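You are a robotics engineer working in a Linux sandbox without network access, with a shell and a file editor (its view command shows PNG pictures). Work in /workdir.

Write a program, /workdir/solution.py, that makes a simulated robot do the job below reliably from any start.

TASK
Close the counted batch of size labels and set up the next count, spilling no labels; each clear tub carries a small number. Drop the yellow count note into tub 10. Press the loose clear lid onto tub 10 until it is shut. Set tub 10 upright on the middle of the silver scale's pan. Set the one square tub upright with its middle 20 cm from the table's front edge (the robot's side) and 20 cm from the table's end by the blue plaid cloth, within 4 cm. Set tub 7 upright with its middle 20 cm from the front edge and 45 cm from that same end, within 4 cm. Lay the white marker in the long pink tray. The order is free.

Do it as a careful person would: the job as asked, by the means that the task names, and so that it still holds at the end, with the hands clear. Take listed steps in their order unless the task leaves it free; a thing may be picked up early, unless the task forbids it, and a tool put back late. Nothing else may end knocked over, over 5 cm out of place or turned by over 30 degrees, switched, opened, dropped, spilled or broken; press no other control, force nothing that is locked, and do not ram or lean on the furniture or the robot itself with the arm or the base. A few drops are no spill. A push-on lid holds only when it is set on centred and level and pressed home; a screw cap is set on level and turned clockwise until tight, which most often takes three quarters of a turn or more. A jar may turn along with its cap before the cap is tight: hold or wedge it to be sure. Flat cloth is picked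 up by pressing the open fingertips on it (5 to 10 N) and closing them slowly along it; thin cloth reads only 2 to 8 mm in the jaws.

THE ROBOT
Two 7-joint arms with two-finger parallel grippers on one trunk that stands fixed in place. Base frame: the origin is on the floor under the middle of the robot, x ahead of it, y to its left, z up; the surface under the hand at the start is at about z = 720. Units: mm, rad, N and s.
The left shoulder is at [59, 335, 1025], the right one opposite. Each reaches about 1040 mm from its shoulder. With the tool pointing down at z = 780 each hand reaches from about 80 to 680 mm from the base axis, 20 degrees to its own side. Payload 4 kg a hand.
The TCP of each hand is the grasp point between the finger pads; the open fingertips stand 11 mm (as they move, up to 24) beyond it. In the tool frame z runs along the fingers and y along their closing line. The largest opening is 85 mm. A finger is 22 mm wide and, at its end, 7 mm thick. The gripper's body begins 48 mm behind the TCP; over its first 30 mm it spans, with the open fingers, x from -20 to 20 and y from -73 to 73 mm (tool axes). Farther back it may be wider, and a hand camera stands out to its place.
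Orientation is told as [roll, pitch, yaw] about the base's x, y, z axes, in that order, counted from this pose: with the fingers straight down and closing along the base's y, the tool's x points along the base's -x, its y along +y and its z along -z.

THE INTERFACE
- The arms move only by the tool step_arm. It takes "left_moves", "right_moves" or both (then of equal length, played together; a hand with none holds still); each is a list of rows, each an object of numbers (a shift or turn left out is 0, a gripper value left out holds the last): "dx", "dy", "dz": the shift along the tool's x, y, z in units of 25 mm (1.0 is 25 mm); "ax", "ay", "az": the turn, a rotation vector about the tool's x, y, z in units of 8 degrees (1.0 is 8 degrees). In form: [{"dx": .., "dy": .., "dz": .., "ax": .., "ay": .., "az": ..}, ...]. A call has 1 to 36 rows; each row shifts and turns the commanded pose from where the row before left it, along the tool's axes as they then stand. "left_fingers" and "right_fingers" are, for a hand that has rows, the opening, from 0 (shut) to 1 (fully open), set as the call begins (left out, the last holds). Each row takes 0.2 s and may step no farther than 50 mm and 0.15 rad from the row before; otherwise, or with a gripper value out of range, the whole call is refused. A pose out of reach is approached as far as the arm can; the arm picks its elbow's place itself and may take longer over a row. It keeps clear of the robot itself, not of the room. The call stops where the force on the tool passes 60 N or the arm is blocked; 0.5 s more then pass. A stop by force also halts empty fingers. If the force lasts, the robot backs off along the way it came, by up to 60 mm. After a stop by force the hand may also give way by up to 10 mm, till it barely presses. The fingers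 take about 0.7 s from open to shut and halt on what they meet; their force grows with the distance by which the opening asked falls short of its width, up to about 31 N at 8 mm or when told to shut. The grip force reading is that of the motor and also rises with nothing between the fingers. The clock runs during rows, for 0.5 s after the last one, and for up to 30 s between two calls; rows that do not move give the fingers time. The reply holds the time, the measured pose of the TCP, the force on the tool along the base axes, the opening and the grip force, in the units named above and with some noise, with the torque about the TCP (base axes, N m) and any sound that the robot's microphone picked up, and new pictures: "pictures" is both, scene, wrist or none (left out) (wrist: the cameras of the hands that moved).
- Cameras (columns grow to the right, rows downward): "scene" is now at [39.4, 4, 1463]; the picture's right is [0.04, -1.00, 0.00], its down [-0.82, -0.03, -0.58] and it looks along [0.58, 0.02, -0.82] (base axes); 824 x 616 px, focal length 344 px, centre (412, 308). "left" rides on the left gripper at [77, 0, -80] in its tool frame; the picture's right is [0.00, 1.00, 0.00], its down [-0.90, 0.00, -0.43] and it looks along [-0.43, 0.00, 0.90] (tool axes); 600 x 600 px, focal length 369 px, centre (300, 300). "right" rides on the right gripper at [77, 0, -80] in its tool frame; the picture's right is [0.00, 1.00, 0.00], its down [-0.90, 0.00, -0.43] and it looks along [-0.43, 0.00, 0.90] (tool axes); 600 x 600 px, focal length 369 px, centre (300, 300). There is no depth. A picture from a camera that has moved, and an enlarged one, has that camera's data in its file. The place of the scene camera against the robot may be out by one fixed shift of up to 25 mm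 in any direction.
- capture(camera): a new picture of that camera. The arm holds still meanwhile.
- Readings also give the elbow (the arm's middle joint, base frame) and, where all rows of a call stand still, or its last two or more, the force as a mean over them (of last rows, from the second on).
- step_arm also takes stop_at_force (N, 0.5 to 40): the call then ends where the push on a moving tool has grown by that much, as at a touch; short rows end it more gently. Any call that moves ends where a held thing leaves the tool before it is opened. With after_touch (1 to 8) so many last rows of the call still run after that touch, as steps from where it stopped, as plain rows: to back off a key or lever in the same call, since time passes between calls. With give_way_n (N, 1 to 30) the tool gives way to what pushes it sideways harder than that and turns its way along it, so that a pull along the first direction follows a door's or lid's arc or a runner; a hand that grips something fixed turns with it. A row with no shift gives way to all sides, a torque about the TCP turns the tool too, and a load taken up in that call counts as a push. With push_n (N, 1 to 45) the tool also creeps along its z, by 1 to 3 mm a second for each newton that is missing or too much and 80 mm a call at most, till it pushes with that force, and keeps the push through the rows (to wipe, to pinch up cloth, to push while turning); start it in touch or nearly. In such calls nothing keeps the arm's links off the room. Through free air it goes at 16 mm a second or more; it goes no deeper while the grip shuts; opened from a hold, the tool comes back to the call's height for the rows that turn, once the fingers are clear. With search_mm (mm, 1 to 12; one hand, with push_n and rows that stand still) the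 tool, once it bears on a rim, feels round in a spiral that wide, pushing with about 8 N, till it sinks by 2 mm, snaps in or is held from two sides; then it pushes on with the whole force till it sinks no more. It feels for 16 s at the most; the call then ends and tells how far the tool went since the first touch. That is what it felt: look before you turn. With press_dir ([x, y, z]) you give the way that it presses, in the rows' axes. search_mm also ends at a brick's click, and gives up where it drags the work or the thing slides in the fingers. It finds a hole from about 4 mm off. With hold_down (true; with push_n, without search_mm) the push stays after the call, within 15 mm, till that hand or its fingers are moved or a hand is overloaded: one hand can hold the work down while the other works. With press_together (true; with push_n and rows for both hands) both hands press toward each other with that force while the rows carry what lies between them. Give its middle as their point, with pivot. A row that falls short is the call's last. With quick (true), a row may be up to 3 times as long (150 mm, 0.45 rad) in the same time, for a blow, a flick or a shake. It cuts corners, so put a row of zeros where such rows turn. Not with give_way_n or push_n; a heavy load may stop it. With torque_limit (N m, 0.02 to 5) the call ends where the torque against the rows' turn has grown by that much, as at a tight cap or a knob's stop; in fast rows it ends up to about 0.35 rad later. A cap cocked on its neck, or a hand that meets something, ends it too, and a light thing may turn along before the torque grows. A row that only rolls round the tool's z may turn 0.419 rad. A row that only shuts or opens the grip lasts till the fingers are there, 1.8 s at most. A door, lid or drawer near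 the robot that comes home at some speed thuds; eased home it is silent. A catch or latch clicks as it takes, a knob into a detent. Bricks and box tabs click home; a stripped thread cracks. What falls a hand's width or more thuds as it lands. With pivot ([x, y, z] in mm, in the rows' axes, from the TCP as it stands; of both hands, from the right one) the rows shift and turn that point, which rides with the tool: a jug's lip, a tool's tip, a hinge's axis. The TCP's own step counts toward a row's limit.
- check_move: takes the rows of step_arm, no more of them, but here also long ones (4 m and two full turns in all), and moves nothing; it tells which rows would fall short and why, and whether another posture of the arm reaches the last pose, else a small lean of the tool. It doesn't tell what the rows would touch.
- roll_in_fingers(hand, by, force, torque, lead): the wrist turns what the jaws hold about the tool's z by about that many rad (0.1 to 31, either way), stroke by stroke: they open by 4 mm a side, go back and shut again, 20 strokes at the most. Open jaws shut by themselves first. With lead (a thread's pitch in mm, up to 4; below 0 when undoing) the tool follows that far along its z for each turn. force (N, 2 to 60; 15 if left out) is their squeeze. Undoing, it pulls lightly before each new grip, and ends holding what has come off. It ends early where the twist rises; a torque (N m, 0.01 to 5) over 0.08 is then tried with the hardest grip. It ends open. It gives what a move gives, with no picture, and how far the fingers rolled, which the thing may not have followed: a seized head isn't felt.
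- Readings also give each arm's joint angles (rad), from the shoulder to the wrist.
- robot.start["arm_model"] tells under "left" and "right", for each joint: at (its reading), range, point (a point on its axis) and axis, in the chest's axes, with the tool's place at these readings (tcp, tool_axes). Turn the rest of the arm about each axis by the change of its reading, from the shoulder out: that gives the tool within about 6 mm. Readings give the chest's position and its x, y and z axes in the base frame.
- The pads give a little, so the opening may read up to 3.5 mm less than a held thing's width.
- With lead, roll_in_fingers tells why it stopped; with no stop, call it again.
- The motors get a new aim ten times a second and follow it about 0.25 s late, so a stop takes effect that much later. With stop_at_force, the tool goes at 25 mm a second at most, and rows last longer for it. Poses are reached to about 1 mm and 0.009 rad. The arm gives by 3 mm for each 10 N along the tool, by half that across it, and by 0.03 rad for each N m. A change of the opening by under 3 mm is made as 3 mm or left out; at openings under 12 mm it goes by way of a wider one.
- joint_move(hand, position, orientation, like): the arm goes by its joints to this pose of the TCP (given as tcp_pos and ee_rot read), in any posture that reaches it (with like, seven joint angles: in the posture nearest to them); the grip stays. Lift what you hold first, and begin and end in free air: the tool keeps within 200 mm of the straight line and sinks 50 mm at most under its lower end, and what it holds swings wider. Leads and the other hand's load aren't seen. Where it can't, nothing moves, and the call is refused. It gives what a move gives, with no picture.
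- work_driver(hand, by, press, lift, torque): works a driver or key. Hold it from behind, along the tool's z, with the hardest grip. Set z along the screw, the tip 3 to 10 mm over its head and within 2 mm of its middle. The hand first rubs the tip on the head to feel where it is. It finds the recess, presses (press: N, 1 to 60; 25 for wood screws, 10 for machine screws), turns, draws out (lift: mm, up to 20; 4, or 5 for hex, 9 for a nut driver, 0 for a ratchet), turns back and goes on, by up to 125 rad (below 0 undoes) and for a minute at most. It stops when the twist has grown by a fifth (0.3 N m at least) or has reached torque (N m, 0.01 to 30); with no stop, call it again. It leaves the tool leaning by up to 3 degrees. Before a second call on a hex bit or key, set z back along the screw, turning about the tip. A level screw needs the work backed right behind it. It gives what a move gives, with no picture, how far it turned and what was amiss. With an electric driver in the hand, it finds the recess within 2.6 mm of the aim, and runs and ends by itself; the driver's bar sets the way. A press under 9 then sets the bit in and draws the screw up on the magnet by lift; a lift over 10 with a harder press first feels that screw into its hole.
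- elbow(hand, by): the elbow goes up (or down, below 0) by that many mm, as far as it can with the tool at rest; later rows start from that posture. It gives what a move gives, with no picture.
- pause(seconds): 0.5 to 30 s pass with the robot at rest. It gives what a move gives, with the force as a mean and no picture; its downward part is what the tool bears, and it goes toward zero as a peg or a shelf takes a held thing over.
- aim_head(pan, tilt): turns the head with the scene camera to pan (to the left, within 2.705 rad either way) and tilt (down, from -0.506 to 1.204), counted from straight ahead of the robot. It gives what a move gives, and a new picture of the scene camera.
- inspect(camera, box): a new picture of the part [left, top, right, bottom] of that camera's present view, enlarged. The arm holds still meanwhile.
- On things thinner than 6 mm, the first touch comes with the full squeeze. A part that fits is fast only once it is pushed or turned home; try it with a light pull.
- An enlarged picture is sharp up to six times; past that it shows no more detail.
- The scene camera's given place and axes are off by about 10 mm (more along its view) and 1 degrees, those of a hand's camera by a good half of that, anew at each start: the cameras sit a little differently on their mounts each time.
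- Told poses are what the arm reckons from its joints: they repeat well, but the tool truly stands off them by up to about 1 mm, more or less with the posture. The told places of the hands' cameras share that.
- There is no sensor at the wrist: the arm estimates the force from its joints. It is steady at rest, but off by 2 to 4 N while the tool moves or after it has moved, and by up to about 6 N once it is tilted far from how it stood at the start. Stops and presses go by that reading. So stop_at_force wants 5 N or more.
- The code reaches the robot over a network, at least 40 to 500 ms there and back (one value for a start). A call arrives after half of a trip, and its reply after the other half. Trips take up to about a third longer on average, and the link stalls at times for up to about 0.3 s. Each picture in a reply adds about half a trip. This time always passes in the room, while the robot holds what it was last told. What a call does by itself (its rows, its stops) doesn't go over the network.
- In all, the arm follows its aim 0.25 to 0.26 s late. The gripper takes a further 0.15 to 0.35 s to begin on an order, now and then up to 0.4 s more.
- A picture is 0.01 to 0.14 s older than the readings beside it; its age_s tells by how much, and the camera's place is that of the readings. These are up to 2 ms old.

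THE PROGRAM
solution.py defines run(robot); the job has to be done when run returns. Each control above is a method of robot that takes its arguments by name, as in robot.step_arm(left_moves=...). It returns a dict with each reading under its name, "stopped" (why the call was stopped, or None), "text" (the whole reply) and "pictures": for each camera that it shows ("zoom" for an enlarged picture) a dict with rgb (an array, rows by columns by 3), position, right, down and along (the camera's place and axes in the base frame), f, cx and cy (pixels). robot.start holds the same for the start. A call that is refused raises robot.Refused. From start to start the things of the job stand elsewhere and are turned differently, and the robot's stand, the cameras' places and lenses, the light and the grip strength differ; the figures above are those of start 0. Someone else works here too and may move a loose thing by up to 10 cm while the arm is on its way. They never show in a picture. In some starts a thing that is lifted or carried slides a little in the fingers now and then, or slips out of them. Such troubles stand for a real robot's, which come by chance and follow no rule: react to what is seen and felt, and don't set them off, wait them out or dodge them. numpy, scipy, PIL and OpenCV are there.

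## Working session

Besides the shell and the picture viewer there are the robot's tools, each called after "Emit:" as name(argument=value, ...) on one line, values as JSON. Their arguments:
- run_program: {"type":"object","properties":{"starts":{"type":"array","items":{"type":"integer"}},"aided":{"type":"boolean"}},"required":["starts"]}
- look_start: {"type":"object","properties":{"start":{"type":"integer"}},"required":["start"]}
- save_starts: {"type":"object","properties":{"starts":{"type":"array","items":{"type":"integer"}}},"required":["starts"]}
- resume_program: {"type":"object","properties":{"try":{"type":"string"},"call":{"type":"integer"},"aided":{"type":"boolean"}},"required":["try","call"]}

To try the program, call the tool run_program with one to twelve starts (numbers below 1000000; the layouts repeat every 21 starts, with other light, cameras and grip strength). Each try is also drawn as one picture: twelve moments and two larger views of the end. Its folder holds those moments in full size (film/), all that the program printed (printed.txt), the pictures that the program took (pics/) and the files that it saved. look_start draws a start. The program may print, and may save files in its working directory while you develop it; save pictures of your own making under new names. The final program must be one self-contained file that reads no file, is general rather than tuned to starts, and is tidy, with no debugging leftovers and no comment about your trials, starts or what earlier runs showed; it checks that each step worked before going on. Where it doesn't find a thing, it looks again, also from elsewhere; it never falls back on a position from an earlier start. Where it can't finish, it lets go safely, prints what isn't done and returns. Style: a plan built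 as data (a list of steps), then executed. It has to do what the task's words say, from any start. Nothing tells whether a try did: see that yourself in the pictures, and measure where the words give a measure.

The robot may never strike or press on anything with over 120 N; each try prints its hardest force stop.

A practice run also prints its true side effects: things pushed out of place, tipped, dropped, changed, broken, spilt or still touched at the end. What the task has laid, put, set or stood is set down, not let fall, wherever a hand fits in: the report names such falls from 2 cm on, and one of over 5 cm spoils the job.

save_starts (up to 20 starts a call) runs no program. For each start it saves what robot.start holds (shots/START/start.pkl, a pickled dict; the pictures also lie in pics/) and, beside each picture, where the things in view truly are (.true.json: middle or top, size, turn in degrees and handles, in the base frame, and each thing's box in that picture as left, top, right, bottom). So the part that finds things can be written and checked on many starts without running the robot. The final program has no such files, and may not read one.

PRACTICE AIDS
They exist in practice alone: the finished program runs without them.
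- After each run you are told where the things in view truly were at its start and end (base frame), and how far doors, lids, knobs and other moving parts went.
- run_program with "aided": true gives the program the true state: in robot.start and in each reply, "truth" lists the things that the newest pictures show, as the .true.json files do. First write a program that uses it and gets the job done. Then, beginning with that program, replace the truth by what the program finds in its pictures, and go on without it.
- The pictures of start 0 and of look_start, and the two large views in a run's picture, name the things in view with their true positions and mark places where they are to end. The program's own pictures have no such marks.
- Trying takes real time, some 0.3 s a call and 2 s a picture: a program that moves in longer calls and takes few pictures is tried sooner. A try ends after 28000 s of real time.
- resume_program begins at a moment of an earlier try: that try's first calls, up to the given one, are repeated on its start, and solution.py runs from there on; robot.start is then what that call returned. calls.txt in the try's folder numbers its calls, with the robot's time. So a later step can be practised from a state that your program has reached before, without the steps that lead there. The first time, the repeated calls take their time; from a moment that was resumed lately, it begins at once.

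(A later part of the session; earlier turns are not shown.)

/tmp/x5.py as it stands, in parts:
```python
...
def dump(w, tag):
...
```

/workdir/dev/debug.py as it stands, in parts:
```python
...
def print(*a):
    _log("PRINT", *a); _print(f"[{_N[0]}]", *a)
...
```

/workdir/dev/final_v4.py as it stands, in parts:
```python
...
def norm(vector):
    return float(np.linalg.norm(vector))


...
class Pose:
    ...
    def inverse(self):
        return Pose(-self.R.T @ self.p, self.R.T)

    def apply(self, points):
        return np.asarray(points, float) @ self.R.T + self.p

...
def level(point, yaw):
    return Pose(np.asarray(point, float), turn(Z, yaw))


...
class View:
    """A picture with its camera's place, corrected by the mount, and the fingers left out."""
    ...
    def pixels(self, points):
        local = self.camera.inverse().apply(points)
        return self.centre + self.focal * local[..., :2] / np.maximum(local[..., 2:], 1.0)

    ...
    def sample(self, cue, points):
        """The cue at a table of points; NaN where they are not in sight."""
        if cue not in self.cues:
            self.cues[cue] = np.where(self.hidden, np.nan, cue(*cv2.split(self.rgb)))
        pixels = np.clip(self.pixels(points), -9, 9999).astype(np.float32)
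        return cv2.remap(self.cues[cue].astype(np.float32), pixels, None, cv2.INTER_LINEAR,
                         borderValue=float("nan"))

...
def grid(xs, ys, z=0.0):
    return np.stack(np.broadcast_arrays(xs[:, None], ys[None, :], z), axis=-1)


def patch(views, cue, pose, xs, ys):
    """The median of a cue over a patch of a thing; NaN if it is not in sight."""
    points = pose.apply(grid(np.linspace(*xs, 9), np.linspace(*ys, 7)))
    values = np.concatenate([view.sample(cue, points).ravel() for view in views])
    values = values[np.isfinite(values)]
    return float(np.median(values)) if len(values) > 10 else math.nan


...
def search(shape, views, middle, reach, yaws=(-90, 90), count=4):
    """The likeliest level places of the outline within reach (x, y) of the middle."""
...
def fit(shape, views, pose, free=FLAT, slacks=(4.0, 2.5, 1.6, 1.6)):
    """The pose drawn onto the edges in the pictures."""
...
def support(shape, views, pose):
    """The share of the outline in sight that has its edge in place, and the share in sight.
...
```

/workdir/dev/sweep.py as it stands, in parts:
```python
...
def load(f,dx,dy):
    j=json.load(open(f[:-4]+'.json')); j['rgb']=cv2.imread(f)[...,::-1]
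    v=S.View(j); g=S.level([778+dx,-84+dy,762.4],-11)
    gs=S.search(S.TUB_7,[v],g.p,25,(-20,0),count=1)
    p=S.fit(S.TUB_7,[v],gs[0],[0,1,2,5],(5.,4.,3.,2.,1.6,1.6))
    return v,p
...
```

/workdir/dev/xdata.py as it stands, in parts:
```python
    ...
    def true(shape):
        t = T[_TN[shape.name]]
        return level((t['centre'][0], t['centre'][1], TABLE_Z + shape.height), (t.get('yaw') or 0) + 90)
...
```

View /workdir/my/a.png

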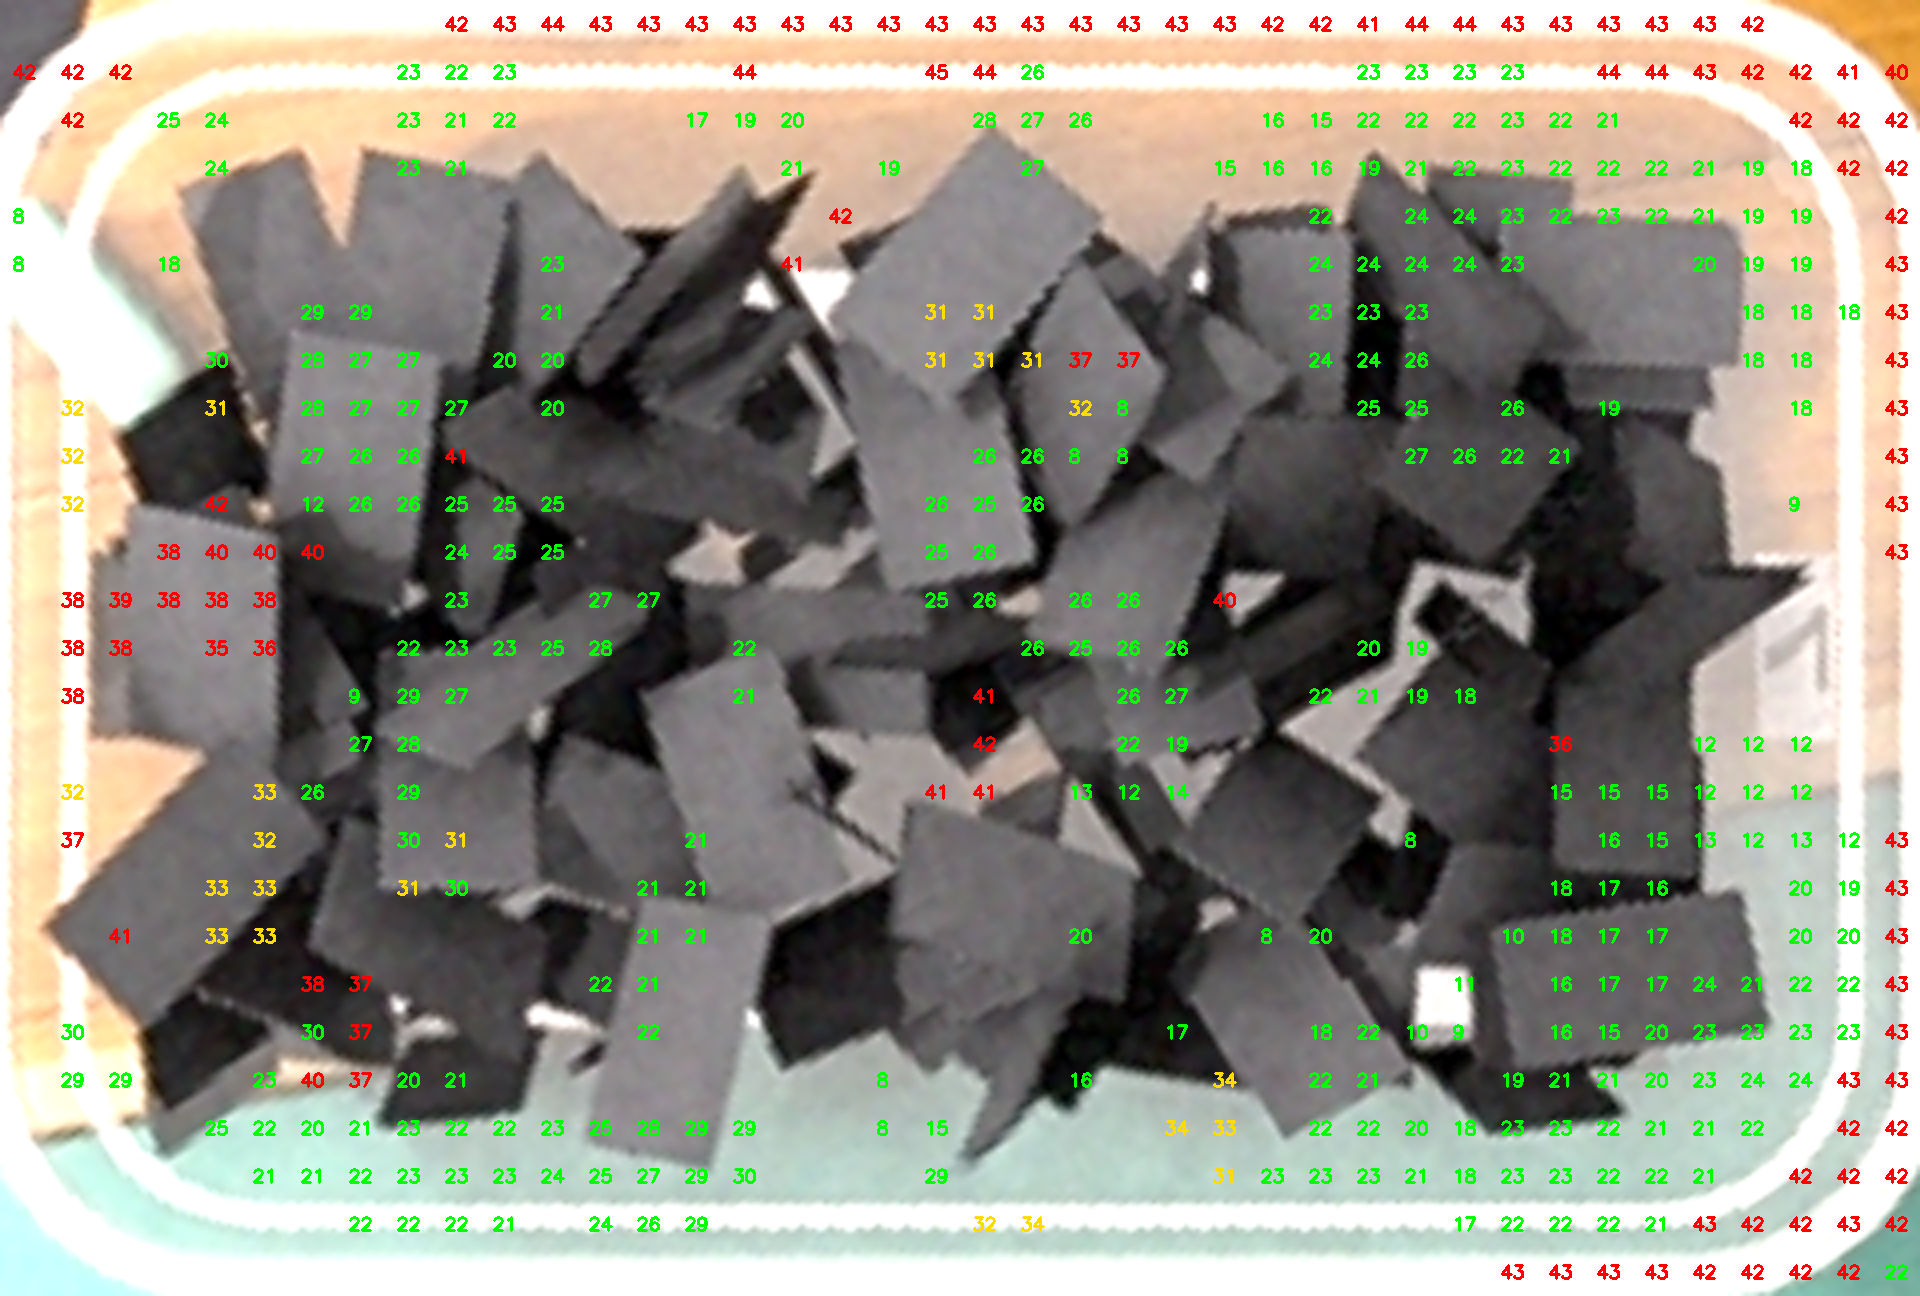

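```bash
cd /workdir && cat dev/ed.py && sed -n 1286,1615p solution.py
```

```text
p1,p2,p3,p4,p5=[f'/workdir/dev/{x}.py' for x in ('p1_motion','p2_vision','p3_hand','p4_world','p5_job')]
def sub(f,a,b,n=1):
    s=open(f).read(); assert s.count(a)>=1,(f,a); open(f,'w').write(s.replace(a,b) if n==0 else s.replace(a,b,n))
def block(f,start,end,new):
    s=open(f).read(); a=s.index(start); b=s.index(end,a+1); open(f,'w').write(s[:a]+new+s[b:])


def note_pinch(world, hand, table, point):
    """The way in to pinch the note where it overhangs the table's end; None if out of reach."""
    out = world.side * table.R[:, 1]
    for skew in (0, 8, 16):
        axes = turn(Z, skew * world.side) @ turn(np.cross(Z, out), 62) @ down(table.yaw + 180)
        beyond = 3 + skew / 5 - (point - table.p) @ out
        pinch = tips_at(at_height(point + beyond * out, TABLE_Z + 2), axes)
        route = [pinch.backed(40).shifted(70 * Z), pinch.backed(40), pinch]
        if hand.reaches(route):
            return route
    return None


def slide_note(world, hand):
    """Slides the note under shut fingertips until it overhangs the table's end."""
    note, table = world.where[NOTE], world.table
    yaws = sorted(range(45, 240, 15), key=lambda yaw: abs(yaw - 180))
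    for spin, from_front, yaw in product((0, 90, -90, 180), (100, 140, 180, 220, 60), yaws):
        goal = level(world.on_table(from_front, NOTE_INSET, NOTE.height),
                     note.yaw + wrap(table.yaw - note.yaw, 90) + spin)
        axes = down(table.yaw + yaw * world.side)
        end = tips_at(world.on_table(from_front, NOTE_INSET + 8), axes)
        route = [(note @ goal.inverse() @ end).backed(HOVER), note @ goal.inverse() @ end, end]
        if (world.hand_room(route, 0) > 5 and hand.reaches(route)
                and note_pinch(world, hand, table, goal.p)):
            break
    else:
        raise Blocked("the note has no free way to the table's end")
    hand.travel(route[0], 0)
    start = world.confirm(NOTE, hand) @ goal.inverse() @ end
    hand.move(start.backed(15))
    hand.feel(start)
    world.where[NOTE] = goal
    hand.follow([Pose(at_height(end.p, hand.pose.p[2]), end.R)], 15, push_n=4)
    hand.follow([hand.pose.backed(30)], 10)


def take_note(world, hand):
    for _ in range(3):
        note = world.locate(NOTE, hand)
        table = fit(world.corner, [world.last_view], world.table)
        inset = world.side * (table.p - note.p) @ table.R[:, 1]
        route = note_pinch(world, hand, table, note.p)
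        if inset < NOTE_INSET + 4 and abs(wrap(note.yaw - table.yaw, 90)) < 15 and route:
            break
        slide_note(world, hand)
    else:
        raise Trouble("the note does not slide to the table's end")
    hand.travel(route[0].shifted(60 * Z), 30)
    hand.move(*route[:2])
    hand.move(route[2], stride=10, stop_at_force=8)
    width = hand.grip(0)
    if not 0.5 < width < 5:
        raise Trouble(f"the jaws read {width:.1f} mm on the note")
    inward = -world.side * table.R[:, 1]
    hand.taken_at = route[2].shifted(100 * inward + 15 * Z)
    world.carried = (NOTE, note.inverse() @ hand.pose)
    hand.move(route[2].shifted(15 * Z), stride=10)
    hand.move(route[2].shifted(100 * inward + 60 * Z), stride=20)
    hand.move(Pose(note.p + 130 * (inward + Z), down(table.yaw + 180)), stride=25)


def way_to_drop(hand, tub):
    """From where the hand is to over the tub, aslant down to near the labels, and upright there.

    Let go like that, the note falls flat onto the labels instead of cutting in between them."""
    ways = []
    for end, flip in product((tub, tub @ HALF_TURN), (90, -90)):
        drop = end @ tips_at((8, 0, -8.5), turn(Y, 39) @ down(flip))
        inside = end @ tips_at(-15 * Z, down(flip) @ turn(Y, 22))
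        over = end @ tips_at(76 * Z, down(flip))
        ways.append([hand.pose, over, drop.shifted(55 * Z), drop, inside])
    ways.sort(key=lambda way: way[0].gap(way[1])[1])
    return max(ways, key=lambda way: min(hand.arm.margin(way), 0.25))


def drop_note(world):
    hand = world.hands[int(world.side < 0)]
    tub = world.locate(TUB_10, hand)
    take_note(world, hand)
    hand.move(way_to_drop(hand, tub)[1], stride=25)
    if not world.is_still_there(TUB_10, hand):
        world.locate(TUB_10, hand)
    tub = world.where[TUB_10]
    _, *approach, drop, inside = way_to_drop(hand, tub)
    hand.move(*approach, stride=25)
    hand.move(drop, stride=10, stop_at_force=8)
    if hand.opening < 0.5:
        hand.taken_at = None
        raise Trouble("the note is no longer in the jaws")
    release(world, standing(NOTE, tub), 18)
    hand.move(inside, stride=10)
    see_to_rest(world, TUB_10)


def note_is_in_tub(world):
    """The note left the fingers over tub 10, and shows in there or else nowhere beside it."""
    tub, note = world.where.get(TUB_10), world.where.get(NOTE)
    if not world.note_dropped and tub and note and TUB_10.distance(tub, note.p) < 0:
        tub = world.locate(TUB_10)
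        floor = tub.apply(grid(np.arange(-70, 70), np.arange(-45, 45), -35))
        if np.sum(world.last_view.sample(yellow, floor) > NOTE_YELLOW) < 60:
            for note in world.candidates(NOTE, world.survey()):
                if TUB_10.distance(tub, note.p) > 0 and world.examine(NOTE, note, None, False):
                    world.where[NOTE] = note
                    return False
        world.note_dropped = True
        del world.where[NOTE]
    return world.note_dropped


# ---------------------------------------------------------------- the lid

def lid_seats(tub):
    seat = level(at_height(tub.p, TABLE_Z + LID_ON_TUB), tub.yaw)
    return [seat, seat @ HALF_TURN]


def lid_has_snapped(world):
    return "snap" in world.link.heard


def sight_seat(world, hand, hold, seat):
    """From a look that shows both the held lid and the tub's rim: the lid's seat, and its hold.

    The lid is held up and aside, so that its own rim does not cover the tub's."""
    by_long_side = abs(hold.p[1]) > abs(hold.p[0])
    aside = (23 if by_long_side else -35) * hold.R[:, 0] + 22 * heading(bearing(hold.p))
    for height in (45, 50, 55):
        hand.move(seat @ hold.shifted(aside + height * Z), stride=15)
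        views = [hand.look()]
        lid = fit(LID, views, hand.pose @ hold.inverse())
        tub, share = match_around(TUB_10, views, world.where[TUB_10], in_sight=0.45)
        if support(LID, views, lid)[0] < 0.6:
            raise Trouble("the lid has shifted in the fingers")
        if share > 0.6:
            world.where[TUB_10] = tub
            expected, seat = seat, min(lid_seats(tub), key=lambda pose: pose.gap(lid)[1])
            if max(np.divide(seat.gap(expected), (8, 5))) < 1:
                return seat, lid.inverse() @ hand.pose
    raise Trouble("tub 10 does not show under the lid where it was")


def set_lid_on(world):
    plan = plan_carry(world, LID, lid_seats(world.where[TUB_10]))
    hand = plan.hand
    seat, hold = sight_seat(world, hand, fetch(world, LID, plan), plan.goal)
    landing = seat @ hold
    hand.move(landing.shifted(25 * Z), landing.shifted(10 * Z), stride=10)
    hand.settle(landing.shifted(10 * Z))
    hand.lower(landing.shifted(Z), early=3)
    world.lid_is_on = True
    release_rim(world, seat)


def upright_over(hand, point):
    """A pose within reach that has the fingertips straight down at the point."""
    poses = [tips_at(point, down(hand.pose.facing + yaw)) for yaw in (0, 45, -45, 90, -90, 180)]
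    return max(poses, key=lambda pose: hand.reaches([pose]))


def press_lid(world):
    """Presses the middle of the lid till it is heard to snap."""
    lid = world.where[LID]
    hand = world.use(world.hand_for(lid.p))
    press = upright_over(hand, lid.p - LID_WELL * Z)
    hand.travel(press.backed(HOVER), 0)
    world.confirm(LID, hand)
    hand.move(press.backed(15))
    hand.feel(press)
    for force in (15, 30, 38):
        hand.step([{}] * 5, push_n=force)
        if lid_has_snapped(world):
            break
    hand.step([{}] * 5, push_n=6)
    hand.ease_off()
    lid = see_to_rest(world, LID)
    if not lid_has_snapped(world):
        world.lid_is_on = False
        world.note_place(TUB_10, standing(TUB_10, lid))
        raise Trouble("the lid did not snap")
    world.where[SHUT_TUB] = standing(SHUT_TUB, lid)
    del world.where[LID], world.where[TUB_10]


def find_lid(world):
    """A lid that was lost on its way may lean on tub 10; the tub is then drawn from under it."""
    try:
        return world.locate(LID)
    except Blocked:
        if LID not in world.known_at or norm(world.where[LID].p - world.where[TUB_10].p) > 160:
            raise
    tub, hand = world.locate(TUB_10), world.working
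    away = heading(bearing(tub.p - world.known_at[LID]))
    reach = min((55, 28) / (abs(away @ tub.R[:, :2]) + 1e-9))
    inside = upright_over(hand, tub.p + reach * away - 15 * Z)
    hand.travel(inside.backed(HOVER), 0)
    hand.move(inside.backed(50))
    hand.move(inside, inside.shifted(95 * away), stride=10, stop_at_force=8)
    world.note_place(TUB_10, tub.shifted(80 * away))
    hand.rise()
    return world.locate(LID)


def shut_tub(world):
    lid = find_lid(world)
    if not (world.lid_is_on or lid_has_snapped(world)):
        if lid.p[2] < TABLE_Z + 30:
            world.locate(TUB_10)
        set_lid_on(world)
        lid = world.locate(LID)
    if abs(lid.p[2] - TABLE_Z - LID_ON_TUB) > 6 or lid.tilt > 4:
        world.lid_is_on = False
        raise Trouble("the lid does not lie level on the tub's rim")
    press_lid(world)


def tub_is_shut(world):
    return SHUT_TUB in world.where


# ---------------------------------------------------------------- the other steps

def pan_middle(world):
    return world.where[SCALE].apply([-18, 0, SHUT_TUB.height])


def weigh_tub(world):
    goals = [level(pan_middle(world), world.where[SCALE].yaw + yaw) for yaw in (0, 180, 90, 270)]
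    transfer(world, SHUT_TUB, goals, SCALE)


def tub_is_on_scale(world):
    world.locate(SCALE)
    return stands_at(world.locate(SHUT_TUB), pan_middle(world), 10)


def set_tub(world, shape, from_front, from_end):
    point = world.on_table(from_front, from_end, shape.height)
    transfer(world, shape, [level(point, world.where[shape].yaw + yaw) for yaw in (0, 30, -30)])


def tub_is_set(world, shape, from_front, from_end):
    return stands_at(world.locate(shape), world.on_table(from_front, from_end, shape.height), 18)


def lay_marker(world):
    tray = world.where[TRAY]
    places = [level((along, 0, MARKER_IN_TRAY - TRAY.height), yaw)
              for along in (0, 40, -40, 80, -80) for yaw in (0, 180)]
    goals = [tray @ place @ level((-MARKER.beyond[0] / 2, 0, 0), 0) for place in places]
    transfer(world, MARKER, goals, TRAY)


def marker_is_in_tray(world):
    tray = world.locate(TRAY)
    marker = tray.inverse() @ world.locate(MARKER)
    return bool(np.all(abs(marker.apply([[-52, 0, 0], [77, 0, 0]])[:, :2]) < (205, 13)))


# ---------------------------------------------------------------- the plan

@dataclass
class Step:
    words: str
    act: object
    check: object           # looks, and tells whether the step's aim holds
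    arguments: tuple = ()
    needs: object = None    # the act of a step that has to be done before


PLAN = [
    Step("lay the marker in the tray", lay_marker, marker_is_in_tray),
    Step("drop the note into tub 10", drop_note, note_is_in_tub),
    Step("press the lid onto tub 10", shut_tub, tub_is_shut, needs=drop_note),
    Step("set tub 10 on the scale", weigh_tub, tub_is_on_scale, needs=shut_tub),
    Step("set the square tub in its place", set_tub, tub_is_set, (SQUARE_TUB, 200, 200)),
    Step("set tub 7 in its place", set_tub, tub_is_set, (TUB_7, 200, 450)),
]
TRIES = 4                   # at one step, before the next is taken up
ROUNDS = 3                  # through the plan; the last one finds nothing left to do


def recover(world, words, trouble):
    print(f"{words}: {trouble}")
    try:
        world.let_go()
    except world.troubles as further:
        print(f"{words}: {further}")


def perform(world, step):
    """Looks whether the step's aim holds and acts till it does; tells whether it holds."""
    for tries_left in range(TRIES, -1, -1):
        try:
            if step.check(world, *step.arguments):
                return True
            if tries_left:
                world.acts += 1
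                step.act(world, *step.arguments)
        except world.troubles as trouble:
            recover(world, step.words, trouble)
            if isinstance(trouble, Blocked):
                break
    return False


def work_through(world):
    """Goes through the plan until a round needs no act; gives the steps that are not done."""
    for _ in range(ROUNDS):
        undone, acts_before = [], world.acts
        for step in PLAN:
            if step.needs in [other.act for other in undone] or not perform(world, step):
                undone.append(step)
        if world.acts == acts_before:
            break
    return undone


def run(robot):
    world = World(robot)
    stock = Step("look over the table", World.take_stock, World.has_stock)
    undone = work_through(world) if perform(world, stock) else PLAN
    perform(world, Step("take the hands away", World.park, World.is_parked))
    for step in undone:
        print(f"Not done: {step.words}.")
    if not undone:
        print("All steps are done.")
```

```bash
cd /workdir && ls shots/1 shots/1/pics; python3 - <<'E'
import json,glob
for n in range(21):
    T={}
    for f in glob.glob(f'/workdir/shots/{n}/**/*.true.json',recursive=True):
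        j=json.load(open(f))
        for t in (j if isinstance(j,list) else j.get('things',j.get('truth',[]))): T[t['name']]=t
    print(n,[(k[:9],[round(x) for x in T[k]['centre'][:2]],T[k].get('yaw')) for k in ('number 7 tub','square number 8 tub') if k in T])
E
ls runs | sed 's/_start.*//' | uniq -c | tail -30 | tr '\n' ' '
```

```text
shots/1:
pics
start.pkl

shots/1/pics:
000_left.json
000_left.png
000_left.true.json
000_right.json
000_right.png
000_right.true.json
000_scene.json
000_scene.png
000_scene.true.json
0 [('number 7 ', [778, -84], -101.0), ('square nu', [700, 206], -90.0)]
1 [('number 7 ', [828, -34], -101.0), ('square nu', [750, 256], -90.0)]
2 [('number 7 ', [828, -84], -101.0), ('square nu', [750, 206], -90.0)]
3 [('number 7 ', [778, -34], -101.0), ('square nu', [700, 256], -90.0)]
4 [('number 7 ', [828, -134], -101.0), ('square nu', [750, 156], -90.0)]
5 [('number 7 ', [828, -134], -101.0), ('square nu', [750, 156], -90.0)]
6 [('number 7 ', [828, -84], -101.0), ('square nu', [749, 207], -90.0)]
7 [('number 7 ', [778, -34], -101.0), ('square nu', [700, 256], -90.0)]
8 [('number 7 ', [878, -34], -101.0), ('square nu', [800, 256], -90.0)]
9 [('number 7 ', [828, -134], -101.0), ('square nu', [750, 156], -90.0)]
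10 [('number 7 ', [778, -84], -101.0), ('square nu', [700, 206], -90.0)]
11 [('number 7 ', [828, -84], -101.0), ('square nu', [750, 206], -90.0)]
12 [('number 7 ', [778, -84], -101.0), ('square nu', [700, 206], -90.0)]
13 [('number 7 ', [828, -134], -101.0), ('square nu', [749, 157], -90.0)]
14 [('number 7 ', [828, -84], -101.0), ('square nu', [750, 206], -90.0)]
15 [('number 7 ', [828, -34], -101.0), ('square nu', [750, 256], -90.0)]
16 [('number 7 ', [828, -84], -101.0), ('square nu', [750, 206], -90.0)]
17 [('number 7 ', [778, -34], -101.0), ('square nu', [699, 257], -90.0)]
18 [('number 7 ', [828, -34], -101.0), ('square nu', [750, 256], -90.0)]
19 [('number 7 ', [828, -34], -101.0), ('square nu', [750, 256], -90.0)]
20 [('number 7 ', [828, -84], -101.0), ('square nu', [750, 206], -90.0)]
      1 075       1 076       1 077       1 078       1 079       6 080       1 081       1 082       1 083       1 084       1 085       1 086       6 087       6 088       6 089       1 090       1 091       1 092       1 093       1 094       6 095       1 096       1 097       1 098       1 099       1 100       6 101       1 102       6 103       6 104 
```

```bash
cd /workdir && cat > dev/tops.py <<'E'
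# collects the top views of tub 7 and the square tub at their start places
import sys,glob,json,cv2,numpy as np,pickle
sys.path.insert(0,'/workdir/dev')
import final_v4 as S
from multiprocessing import Pool
DX=[0,50,50,0,50,50,50,0,100,50,0,50,0,50,50,50,50,0,50,50,50]; DY=[0,50,0,50,-50,-50,0,50,50,-50,0,0,0,-50,0,50,0,50,50,50,0]
def one(run):
    n=int(run.split('start')[1])%21; out={}
    for shape,g in ((S.TUB_7,S.level([778+DX[n],-84+DY[n],762.4],-11)),(S.SQUARE_TUB,S.level([700+DX[n],206+DY[n],791.2],0))):
        for f in sorted(glob.glob(run+'/pics/*.png')):
            if 'zoom' in f or 'scene' in f: continue
            j=json.load(open(f[:-4]+'.json'))
            d=np.array(j['position'])-g.p
            if abs(np.linalg.norm(d)-230)>14 or np.hypot(*d[:2])>110: continue
            j['rgb']=cv2.imread(f)[...,::-1]; v=S.View(j)
            if np.linalg.norm(v.pixels(g.p)-[300,225])>25: continue
            gs=S.search(shape,[v],g.p,25,(g.yaw-9,g.yaw+9),count=1)
            if not gs: continue
            p=S.fit(shape,[v],gs[0],[0,1,2,5],(5.,4.,3.,2.,1.6,1.6))
            if S.support(shape,[v],p)[0]>0.7: out[shape.name]=(f,p.p,p.R); break
    return run,out
if __name__=='__main__':
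    runs=[r for r in sorted(glob.glob('/workdir/runs/*_start*')) if len(glob.glob(r+'/pics/*.png'))>15]
    R=[r for r in Pool(4).map(one,runs) if r[1]]
    print(len(R),sum('tub 7' in r[1] for r in R),sum('the square tub' in r[1] for r in R))
    pickle.dump(R,open('/workdir/dev/tops.pkl','wb'))
E
time python3 dev/tops.py
cat > dev/tops2.py <<'E'
import sys,json,cv2,numpy as np,pickle
sys.path.insert(0,'/workdir/dev')
import final_v4 as S
R=[r for r in pickle.load(open('/workdir/dev/tops.pkl','rb')) if 'tub 7' in r[1]]
us=np.arange(-115,115,.7); vs=np.arange(-90,90,.7)
T=[]
for run,o in R:
    f,p,Rm=o['tub 7']; j=json.load(open(f[:-4]+'.json')); j['rgb']=cv2.imread(f)[...,::-1]; v=S.View(j); P=S.Pose(p,Rm)
    im=np.nan_to_num(np.stack([v.sample(c,P.apply(S.grid(us,vs))) for c in (lambda r,g,b:b,lambda r,g,b:g,lambda r,g,b:r)],-1)).astype('u1').transpose(1,0,2)[::-1].copy()
    cv2.putText(im,run.split('start')[1],(3,14),0,.5,(0,255,255),1); T.append((im.mean(),im))
T.sort(key=lambda t:t[0]); T=[T[int(i)][1] for i in np.linspace(0,len(T)-1,18)]
cv2.imwrite('/workdir/my/a.png',np.vstack([np.hstack(T[i:i+6]) for i in range(0,18,6)]))
E
python3 dev/tops2.py
```

```text
102 97 87
real	0m7.463s
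user	0m10.206s
sys	0m1.317s
```

View /workdir/my/a.png

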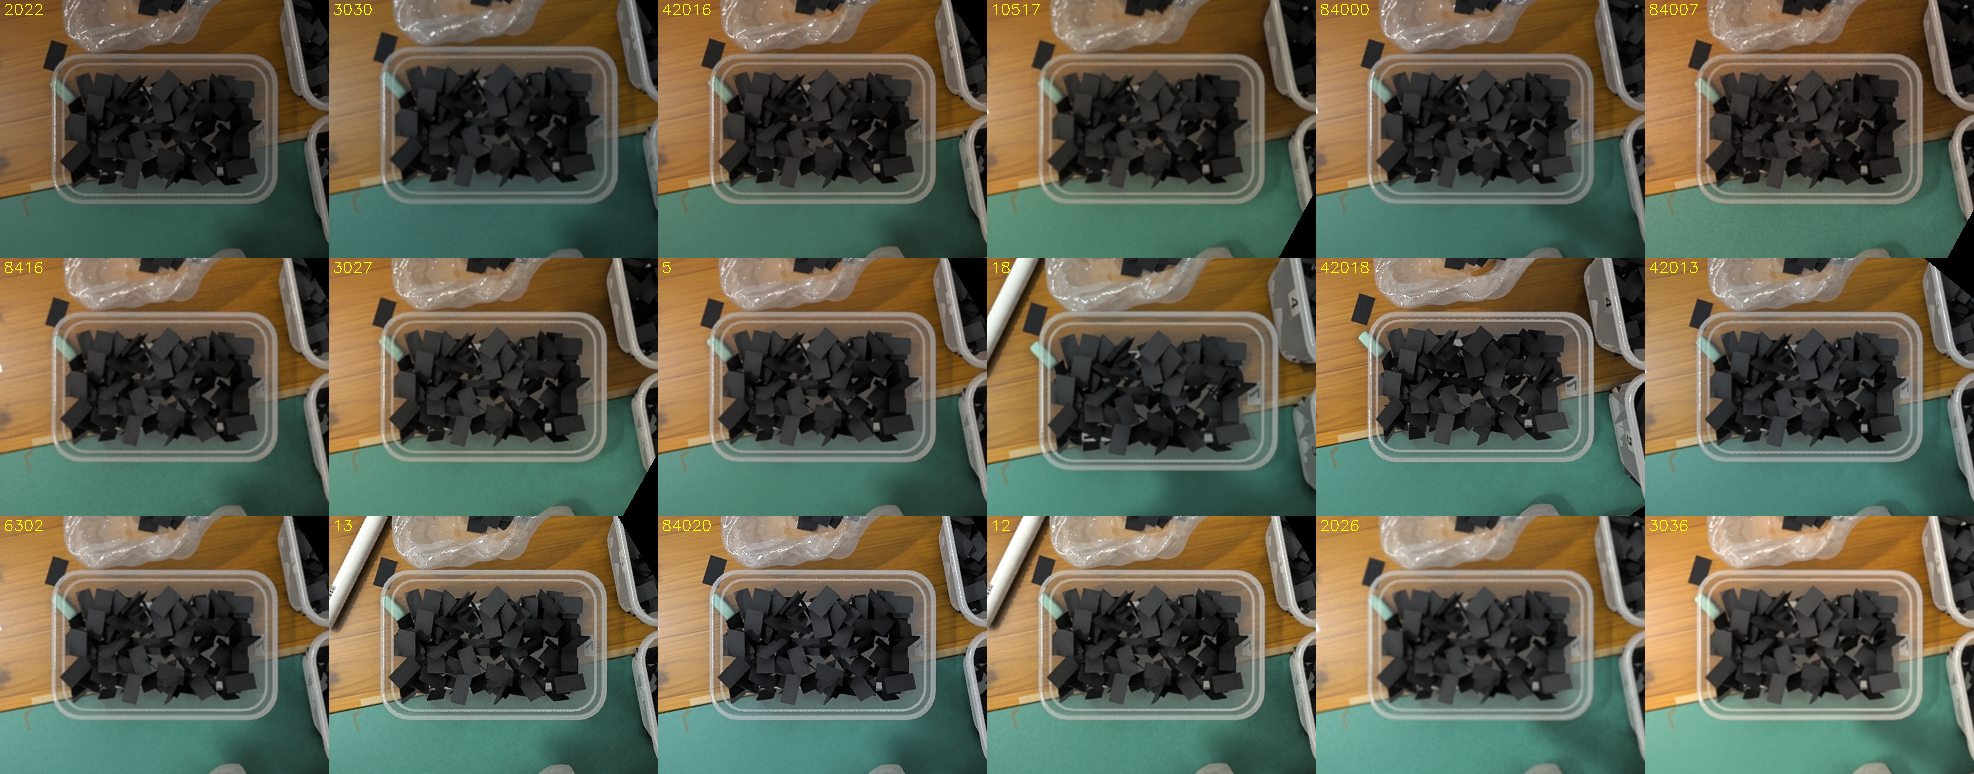

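```bash
cd /workdir && cat > dev/tops3.py <<'E'
import sys,json,cv2,numpy as np,pickle
sys.path.insert(0,'/workdir/dev')
import final_v4 as S
np.set_printoptions(precision=2,suppress=True,linewidth=200)
def vivid(r,g,b): return np.log(2*np.maximum(np.maximum(r,g),b)-np.minimum(np.minimum(r,g),b)+10)
for shape in (S.TUB_7,S.SQUARE_TUB):
    R=[r for r in pickle.load(open('/workdir/dev/tops.pkl','rb')) if shape.name in r[1]]
    A=[]
    for run,o in R:
        f,p,Rm=o[shape.name]; j=json.load(open(f[:-4]+'.json')); j['rgb']=cv2.imread(f)[...,::-1]; v=S.View(j); P=S.Pose(p,Rm)
        a=[]
        for side in range(4):
            deep,wide=np.array([shape.length,shape.width])[[side%2,1-side%2]]/2
            for part in (-1,-.5,0,.5,1):
                fr=P@S.level((0,0,0),90*side)@S.level((deep,part*(wide-shape.corner-14),0),0)
                ys=np.arange(-16,17.)
                rim=np.nanmedian(v.sample(vivid,fr.apply(S.grid(np.arange(-3,-1.),ys))))
                ins=v.sample(vivid,fr.apply(S.grid(np.arange(-15,-6.),ys)))
                out=v.sample(S.grey,fr.apply(S.grid(np.arange(3,24.),ys)))
                a.append((np.mean(ins<rim-0.5),np.mean(out>0.62)))
        A.append(a)
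    A=np.array(A)
    for i in range(20): print(shape.name,'side',i//5,'part',(i%5-2)/2,'in',np.percentile(A[:,i,0],[0,5,50,95,100]),'out',np.percentile(A[:,i,1],[0,5,50,95,100]))
E
python3 dev/tops3.py
```

```text
tub 7 side 0 part -1.0 in [0.   0.   0.01 0.17 0.35] out [0.23 0.25 0.38 0.73 0.76]
tub 7 side 0 part -0.5 in [0.01 0.02 0.05 0.19 0.37] out [0.19 0.2  0.31 0.6  0.61]
tub 7 side 0 part 0.0 in [0.01 0.03 0.07 0.2  0.36] out [0.12 0.13 0.22 0.4  0.47]
tub 7 side 0 part 0.5 in [0.01 0.02 0.06 0.2  0.37] out [0.08 0.09 0.15 0.32 0.46]
tub 7 side 0 part 1.0 in [0.01 0.01 0.04 0.17 0.52] out [0.23 0.24 0.28 0.48 0.65]
tub 7 side 1 part -1.0 in [0.   0.   0.07 0.18 0.5 ] out [0.   0.   0.   0.02 0.14]
tub 7 side 1 part -0.5 in [0.   0.   0.05 0.2  0.4 ] out [0.25 0.3  0.35 0.39 0.49]
tub 7 side 1 part 0.0 in [0.02 0.03 0.09 0.25 0.46] out [0.66 0.7  0.76 0.82 0.88]
tub 7 side 1 part 0.5 in [0.   0.   0.04 0.14 0.41] out [0.76 0.84 0.89 0.95 0.96]
tub 7 side 1 part 1.0 in [0.   0.   0.12 0.26 0.61] out [0.74 0.93 0.98 0.99 1.  ]
tub 7 side 2 part -1.0 in [0.26 0.3  0.35 0.69 0.86] out [0.   0.   0.02 0.31 0.41]
tub 7 side 2 part -0.5 in [0.37 0.42 0.45 0.81 0.93] out [0.   0.   0.   0.28 0.4 ]
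tub 7 side 2 part 0.0 in [0.26 0.41 0.44 0.67 0.72] out [0.   0.   0.   0.22 0.36]
tub 7 side 2 part 0.5 in [0.   0.4  0.57 0.71 0.77] out [0.   0.   0.   0.12 0.32]
tub 7 side 2 part 1.0 in [0.15 0.34 0.49 0.64 0.68] out [0.   0.   0.   0.06 0.28]
tub 7 side 3 part -1.0 in [0.   0.04 0.07 0.53 0.58] out [0.   0.   0.08 0.99 1.  ]
tub 7 side 3 part -0.5 in [0.1  0.11 0.15 0.38 0.57] out [0.   0.   0.   0.69 0.98]
tub 7 side 3 part 0.0 in [0.04 0.05 0.06 0.33 0.49] out [0.   0.   0.   0.35 0.82]
tub 7 side 3 part 0.5 in [0.   0.01 0.03 0.45 0.64] out [0.   0.   0.   0.28 0.63]
tub 7 side 3 part 1.0 in [0.   0.01 0.07 0.43 0.61] out [0.   0.   0.   0.43 0.69]
the square tub side 0 part -1.0 in [0.   0.   0.   0.   0.04] out [0.46 0.69 0.8  0.99 1.  ]
the square tub side 0 part -0.5 in [0.   0.   0.   0.   0.01] out [0.99 1.   1.   1.   1.  ]
the square tub side 0 part 0.0 in [0.   0.   0.   0.02 0.21] out [0.99 1.   1.   1.   1.  ]
the square tub side 0 part 0.5 in [0.   0.   0.   0.   0.03] out [0.95 1.   1.   1.   1.  ]
the square tub side 0 part 1.0 in [0. 0. 0. 0. 0.] out [0.63 0.71 0.98 1.   1.  ]
the square tub side 1 part -1.0 in [0.   0.   0.   0.   0.08] out [0.07 0.16 0.2  0.23 0.87]
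the square tub side 1 part -0.5 in [0. 0. 0. 0. 0.] out [0.07 0.11 0.14 0.19 1.  ]
the square tub side 1 part 0.0 in [0.   0.   0.   0.   0.95] out [0. 0. 0. 0. 1.]
the square tub side 1 part 0.5 in [0. 0. 0. 0. 0.] out [0. 0. 0. 0. 1.]
the square tub side 1 part 1.0 in [0. 0. 0. 0. 0.] out [0.   0.   0.   0.   0.69]
the square tub side 2 part -1.0 in [0.   0.   0.   0.   0.11] out [0.   0.   0.   0.19 0.27]
the square tub side 2 part -0.5 in [0.   0.   0.   0.02 0.11] out [0.   0.   0.   0.22 0.66]
the square tub side 2 part 0.0 in [0.03 0.03 0.06 0.11 0.2 ] out [0.   0.   0.   0.36 0.96]
the square tub side 2 part 0.5 in [0.   0.   0.   0.03 0.13] out [0.   0.   0.   0.24 0.41]
the square tub side 2 part 1.0 in [0.   0.   0.   0.   0.11] out [0.   0.   0.   0.19 0.29]
the square tub side 3 part -1.0 in [0. 0. 0. 0. 0.] out [0.   0.   0.   0.19 0.22]
the square tub side 3 part -0.5 in [0. 0. 0. 0. 0.] out [0.   0.   0.   0.19 0.19]
the square tub side 3 part 0.0 in [0. 0. 0. 0. 0.] out [0.   0.   0.   0.19 0.21]
the square tub side 3 part 0.5 in [0. 0. 0. 0. 0.] out [0.   0.   0.   0.19 0.23]
the square tub side 3 part 1.0 in [0. 0. 0. 0. 0.] out [0.11 0.12 0.18 0.26 0.69]
```

```bash
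cd /workdir && cat > dev/tops3.py <<'E'
import sys,json,cv2,numpy as np,pickle
sys.path.insert(0,'/workdir/dev')
import final_v4 as S
np.set_printoptions(precision=2,suppress=True,linewidth=200)
def vivid(r,g,b): return np.log(2*np.maximum(np.maximum(r,g),b)-np.minimum(np.minimum(r,g),b)+10)
shape=S.TUB_7
R=[r for r in pickle.load(open('/workdir/dev/tops.pkl','rb')) if shape.name in r[1]]
A=[];T=[]
us=np.arange(-115,115,.7); vs=np.arange(-90,90,.7)
for run,o in R:
    f,p,Rm=o[shape.name]; j=json.load(open(f[:-4]+'.json')); j['rgb']=cv2.imread(f)[...,::-1]; v=S.View(j); P=S.Pose(p,Rm)
    a=[]
    heap=S.patch([v],vivid,P,(-35,35),(-25,25))
    for side in range(4):
        deep,wide=np.array([shape.length,shape.width])[[side%2,1-side%2]]/2
        for part in (-1,-.5,0,.5,1):
            fr=P@S.level((0,0,0),90*side)@S.level((deep,part*(wide-shape.corner-14),0),0)
            ys=np.arange(-16,17.)
            ins=v.sample(vivid,fr.apply(S.grid(np.arange(-14,-6.),ys,-7)))
            out=v.sample(S.grey,fr.apply(S.grid(np.arange(5,24.),ys,-7)))
            a.append((np.mean(ins<heap+0.45),np.mean(out>0.68)))
    A.append(a); a=np.array(a)
    if a[15:18,0].min()>0.12 or a[15:18,1].max()>0.3 or a[12,0]<0.3:
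        im=np.nan_to_num(np.stack([v.sample(c,P.apply(S.grid(us,vs))) for c in (lambda r,g,b:b,lambda r,g,b:g,lambda r,g,b:r)],-1)).astype('u1').transpose(1,0,2)[::-1].copy()
        cv2.putText(im,run.split('start')[1]+' '+str(P.inverse().apply(v.camera.p).round()),(3,14),0,.5,(0,255,255),1); cv2.putText(im,str(a[15:18].T.ravel())+'%.2f'%a[12,0],(3,250),0,.4,(0,255,255),1); T.append(im)
A=np.array(A)
for i in range(20): print(shape.name,'side',i//5,'part',(i%5-2)/2,'in',np.percentile(A[:,i,0],[0,5,50,95,100]),'out',np.percentile(A[:,i,1],[0,5,50,95,100]))
print(len(T)); T=T[:18]
while len(T)%6: T.append(T[0]*0)
cv2.imwrite('/workdir/my/a.png',np.vstack([np.hstack(T[i:i+6]) for i in range(0,len(T),6)]))
E
python3 dev/tops3.py
```

```text
tub 7 side 0 part -1.0 in [0.   0.   0.02 0.14 0.51] out [0.06 0.08 0.14 0.5  0.55]
tub 7 side 0 part -0.5 in [0.01 0.02 0.05 0.21 0.51] out [0.06 0.08 0.13 0.41 0.48]
tub 7 side 0 part 0.0 in [0.01 0.02 0.05 0.25 0.49] out [0.04 0.05 0.09 0.35 0.4 ]
tub 7 side 0 part 0.5 in [0.01 0.02 0.05 0.32 0.48] out [0.02 0.03 0.05 0.33 0.41]
tub 7 side 0 part 1.0 in [0.01 0.02 0.05 0.34 0.59] out [0.17 0.18 0.21 0.4  0.58]
tub 7 side 1 part -1.0 in [0.   0.   0.05 0.15 0.48] out [0.   0.   0.   0.03 0.16]
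tub 7 side 1 part -0.5 in [0.   0.   0.02 0.09 0.18] out [0.15 0.18 0.31 0.36 0.46]
tub 7 side 1 part 0.0 in [0.   0.   0.03 0.1  0.15] out [0.53 0.59 0.72 0.78 0.82]
tub 7 side 1 part 0.5 in [0.   0.   0.01 0.06 0.3 ] out [0.72 0.82 0.9  0.95 0.96]
tub 7 side 1 part 1.0 in [0.   0.   0.04 0.12 0.5 ] out [0.72 0.91 0.99 1.   1.  ]
tub 7 side 2 part -1.0 in [0.11 0.13 0.19 0.4  0.79] out [0.   0.   0.   0.09 0.34]
tub 7 side 2 part -0.5 in [0.16 0.18 0.31 0.52 0.72] out [0.   0.   0.   0.05 0.29]
tub 7 side 2 part 0.0 in [0.11 0.14 0.28 0.55 0.76] out [0.   0.   0.   0.05 0.26]
tub 7 side 2 part 0.5 in [0.17 0.27 0.42 0.62 0.78] out [0.   0.   0.   0.04 0.25]
tub 7 side 2 part 1.0 in [0.33 0.41 0.49 0.65 0.96] out [0.   0.   0.   0.04 0.25]
tub 7 side 3 part -1.0 in [0.   0.   0.04 0.35 0.45] out [0.   0.   0.   0.21 0.31]
tub 7 side 3 part -0.5 in [0.   0.   0.03 0.13 0.24] out [0.   0.   0.   0.21 0.31]
tub 7 side 3 part 0.0 in [0.02 0.03 0.05 0.32 0.47] out [0.   0.   0.   0.21 0.28]
tub 7 side 3 part 0.5 in [0.   0.   0.02 0.49 0.69] out [0.   0.   0.   0.21 0.3 ]
tub 7 side 3 part 1.0 in [0.01 0.02 0.08 0.52 0.7 ] out [0.   0.   0.   0.21 0.32]
59
```

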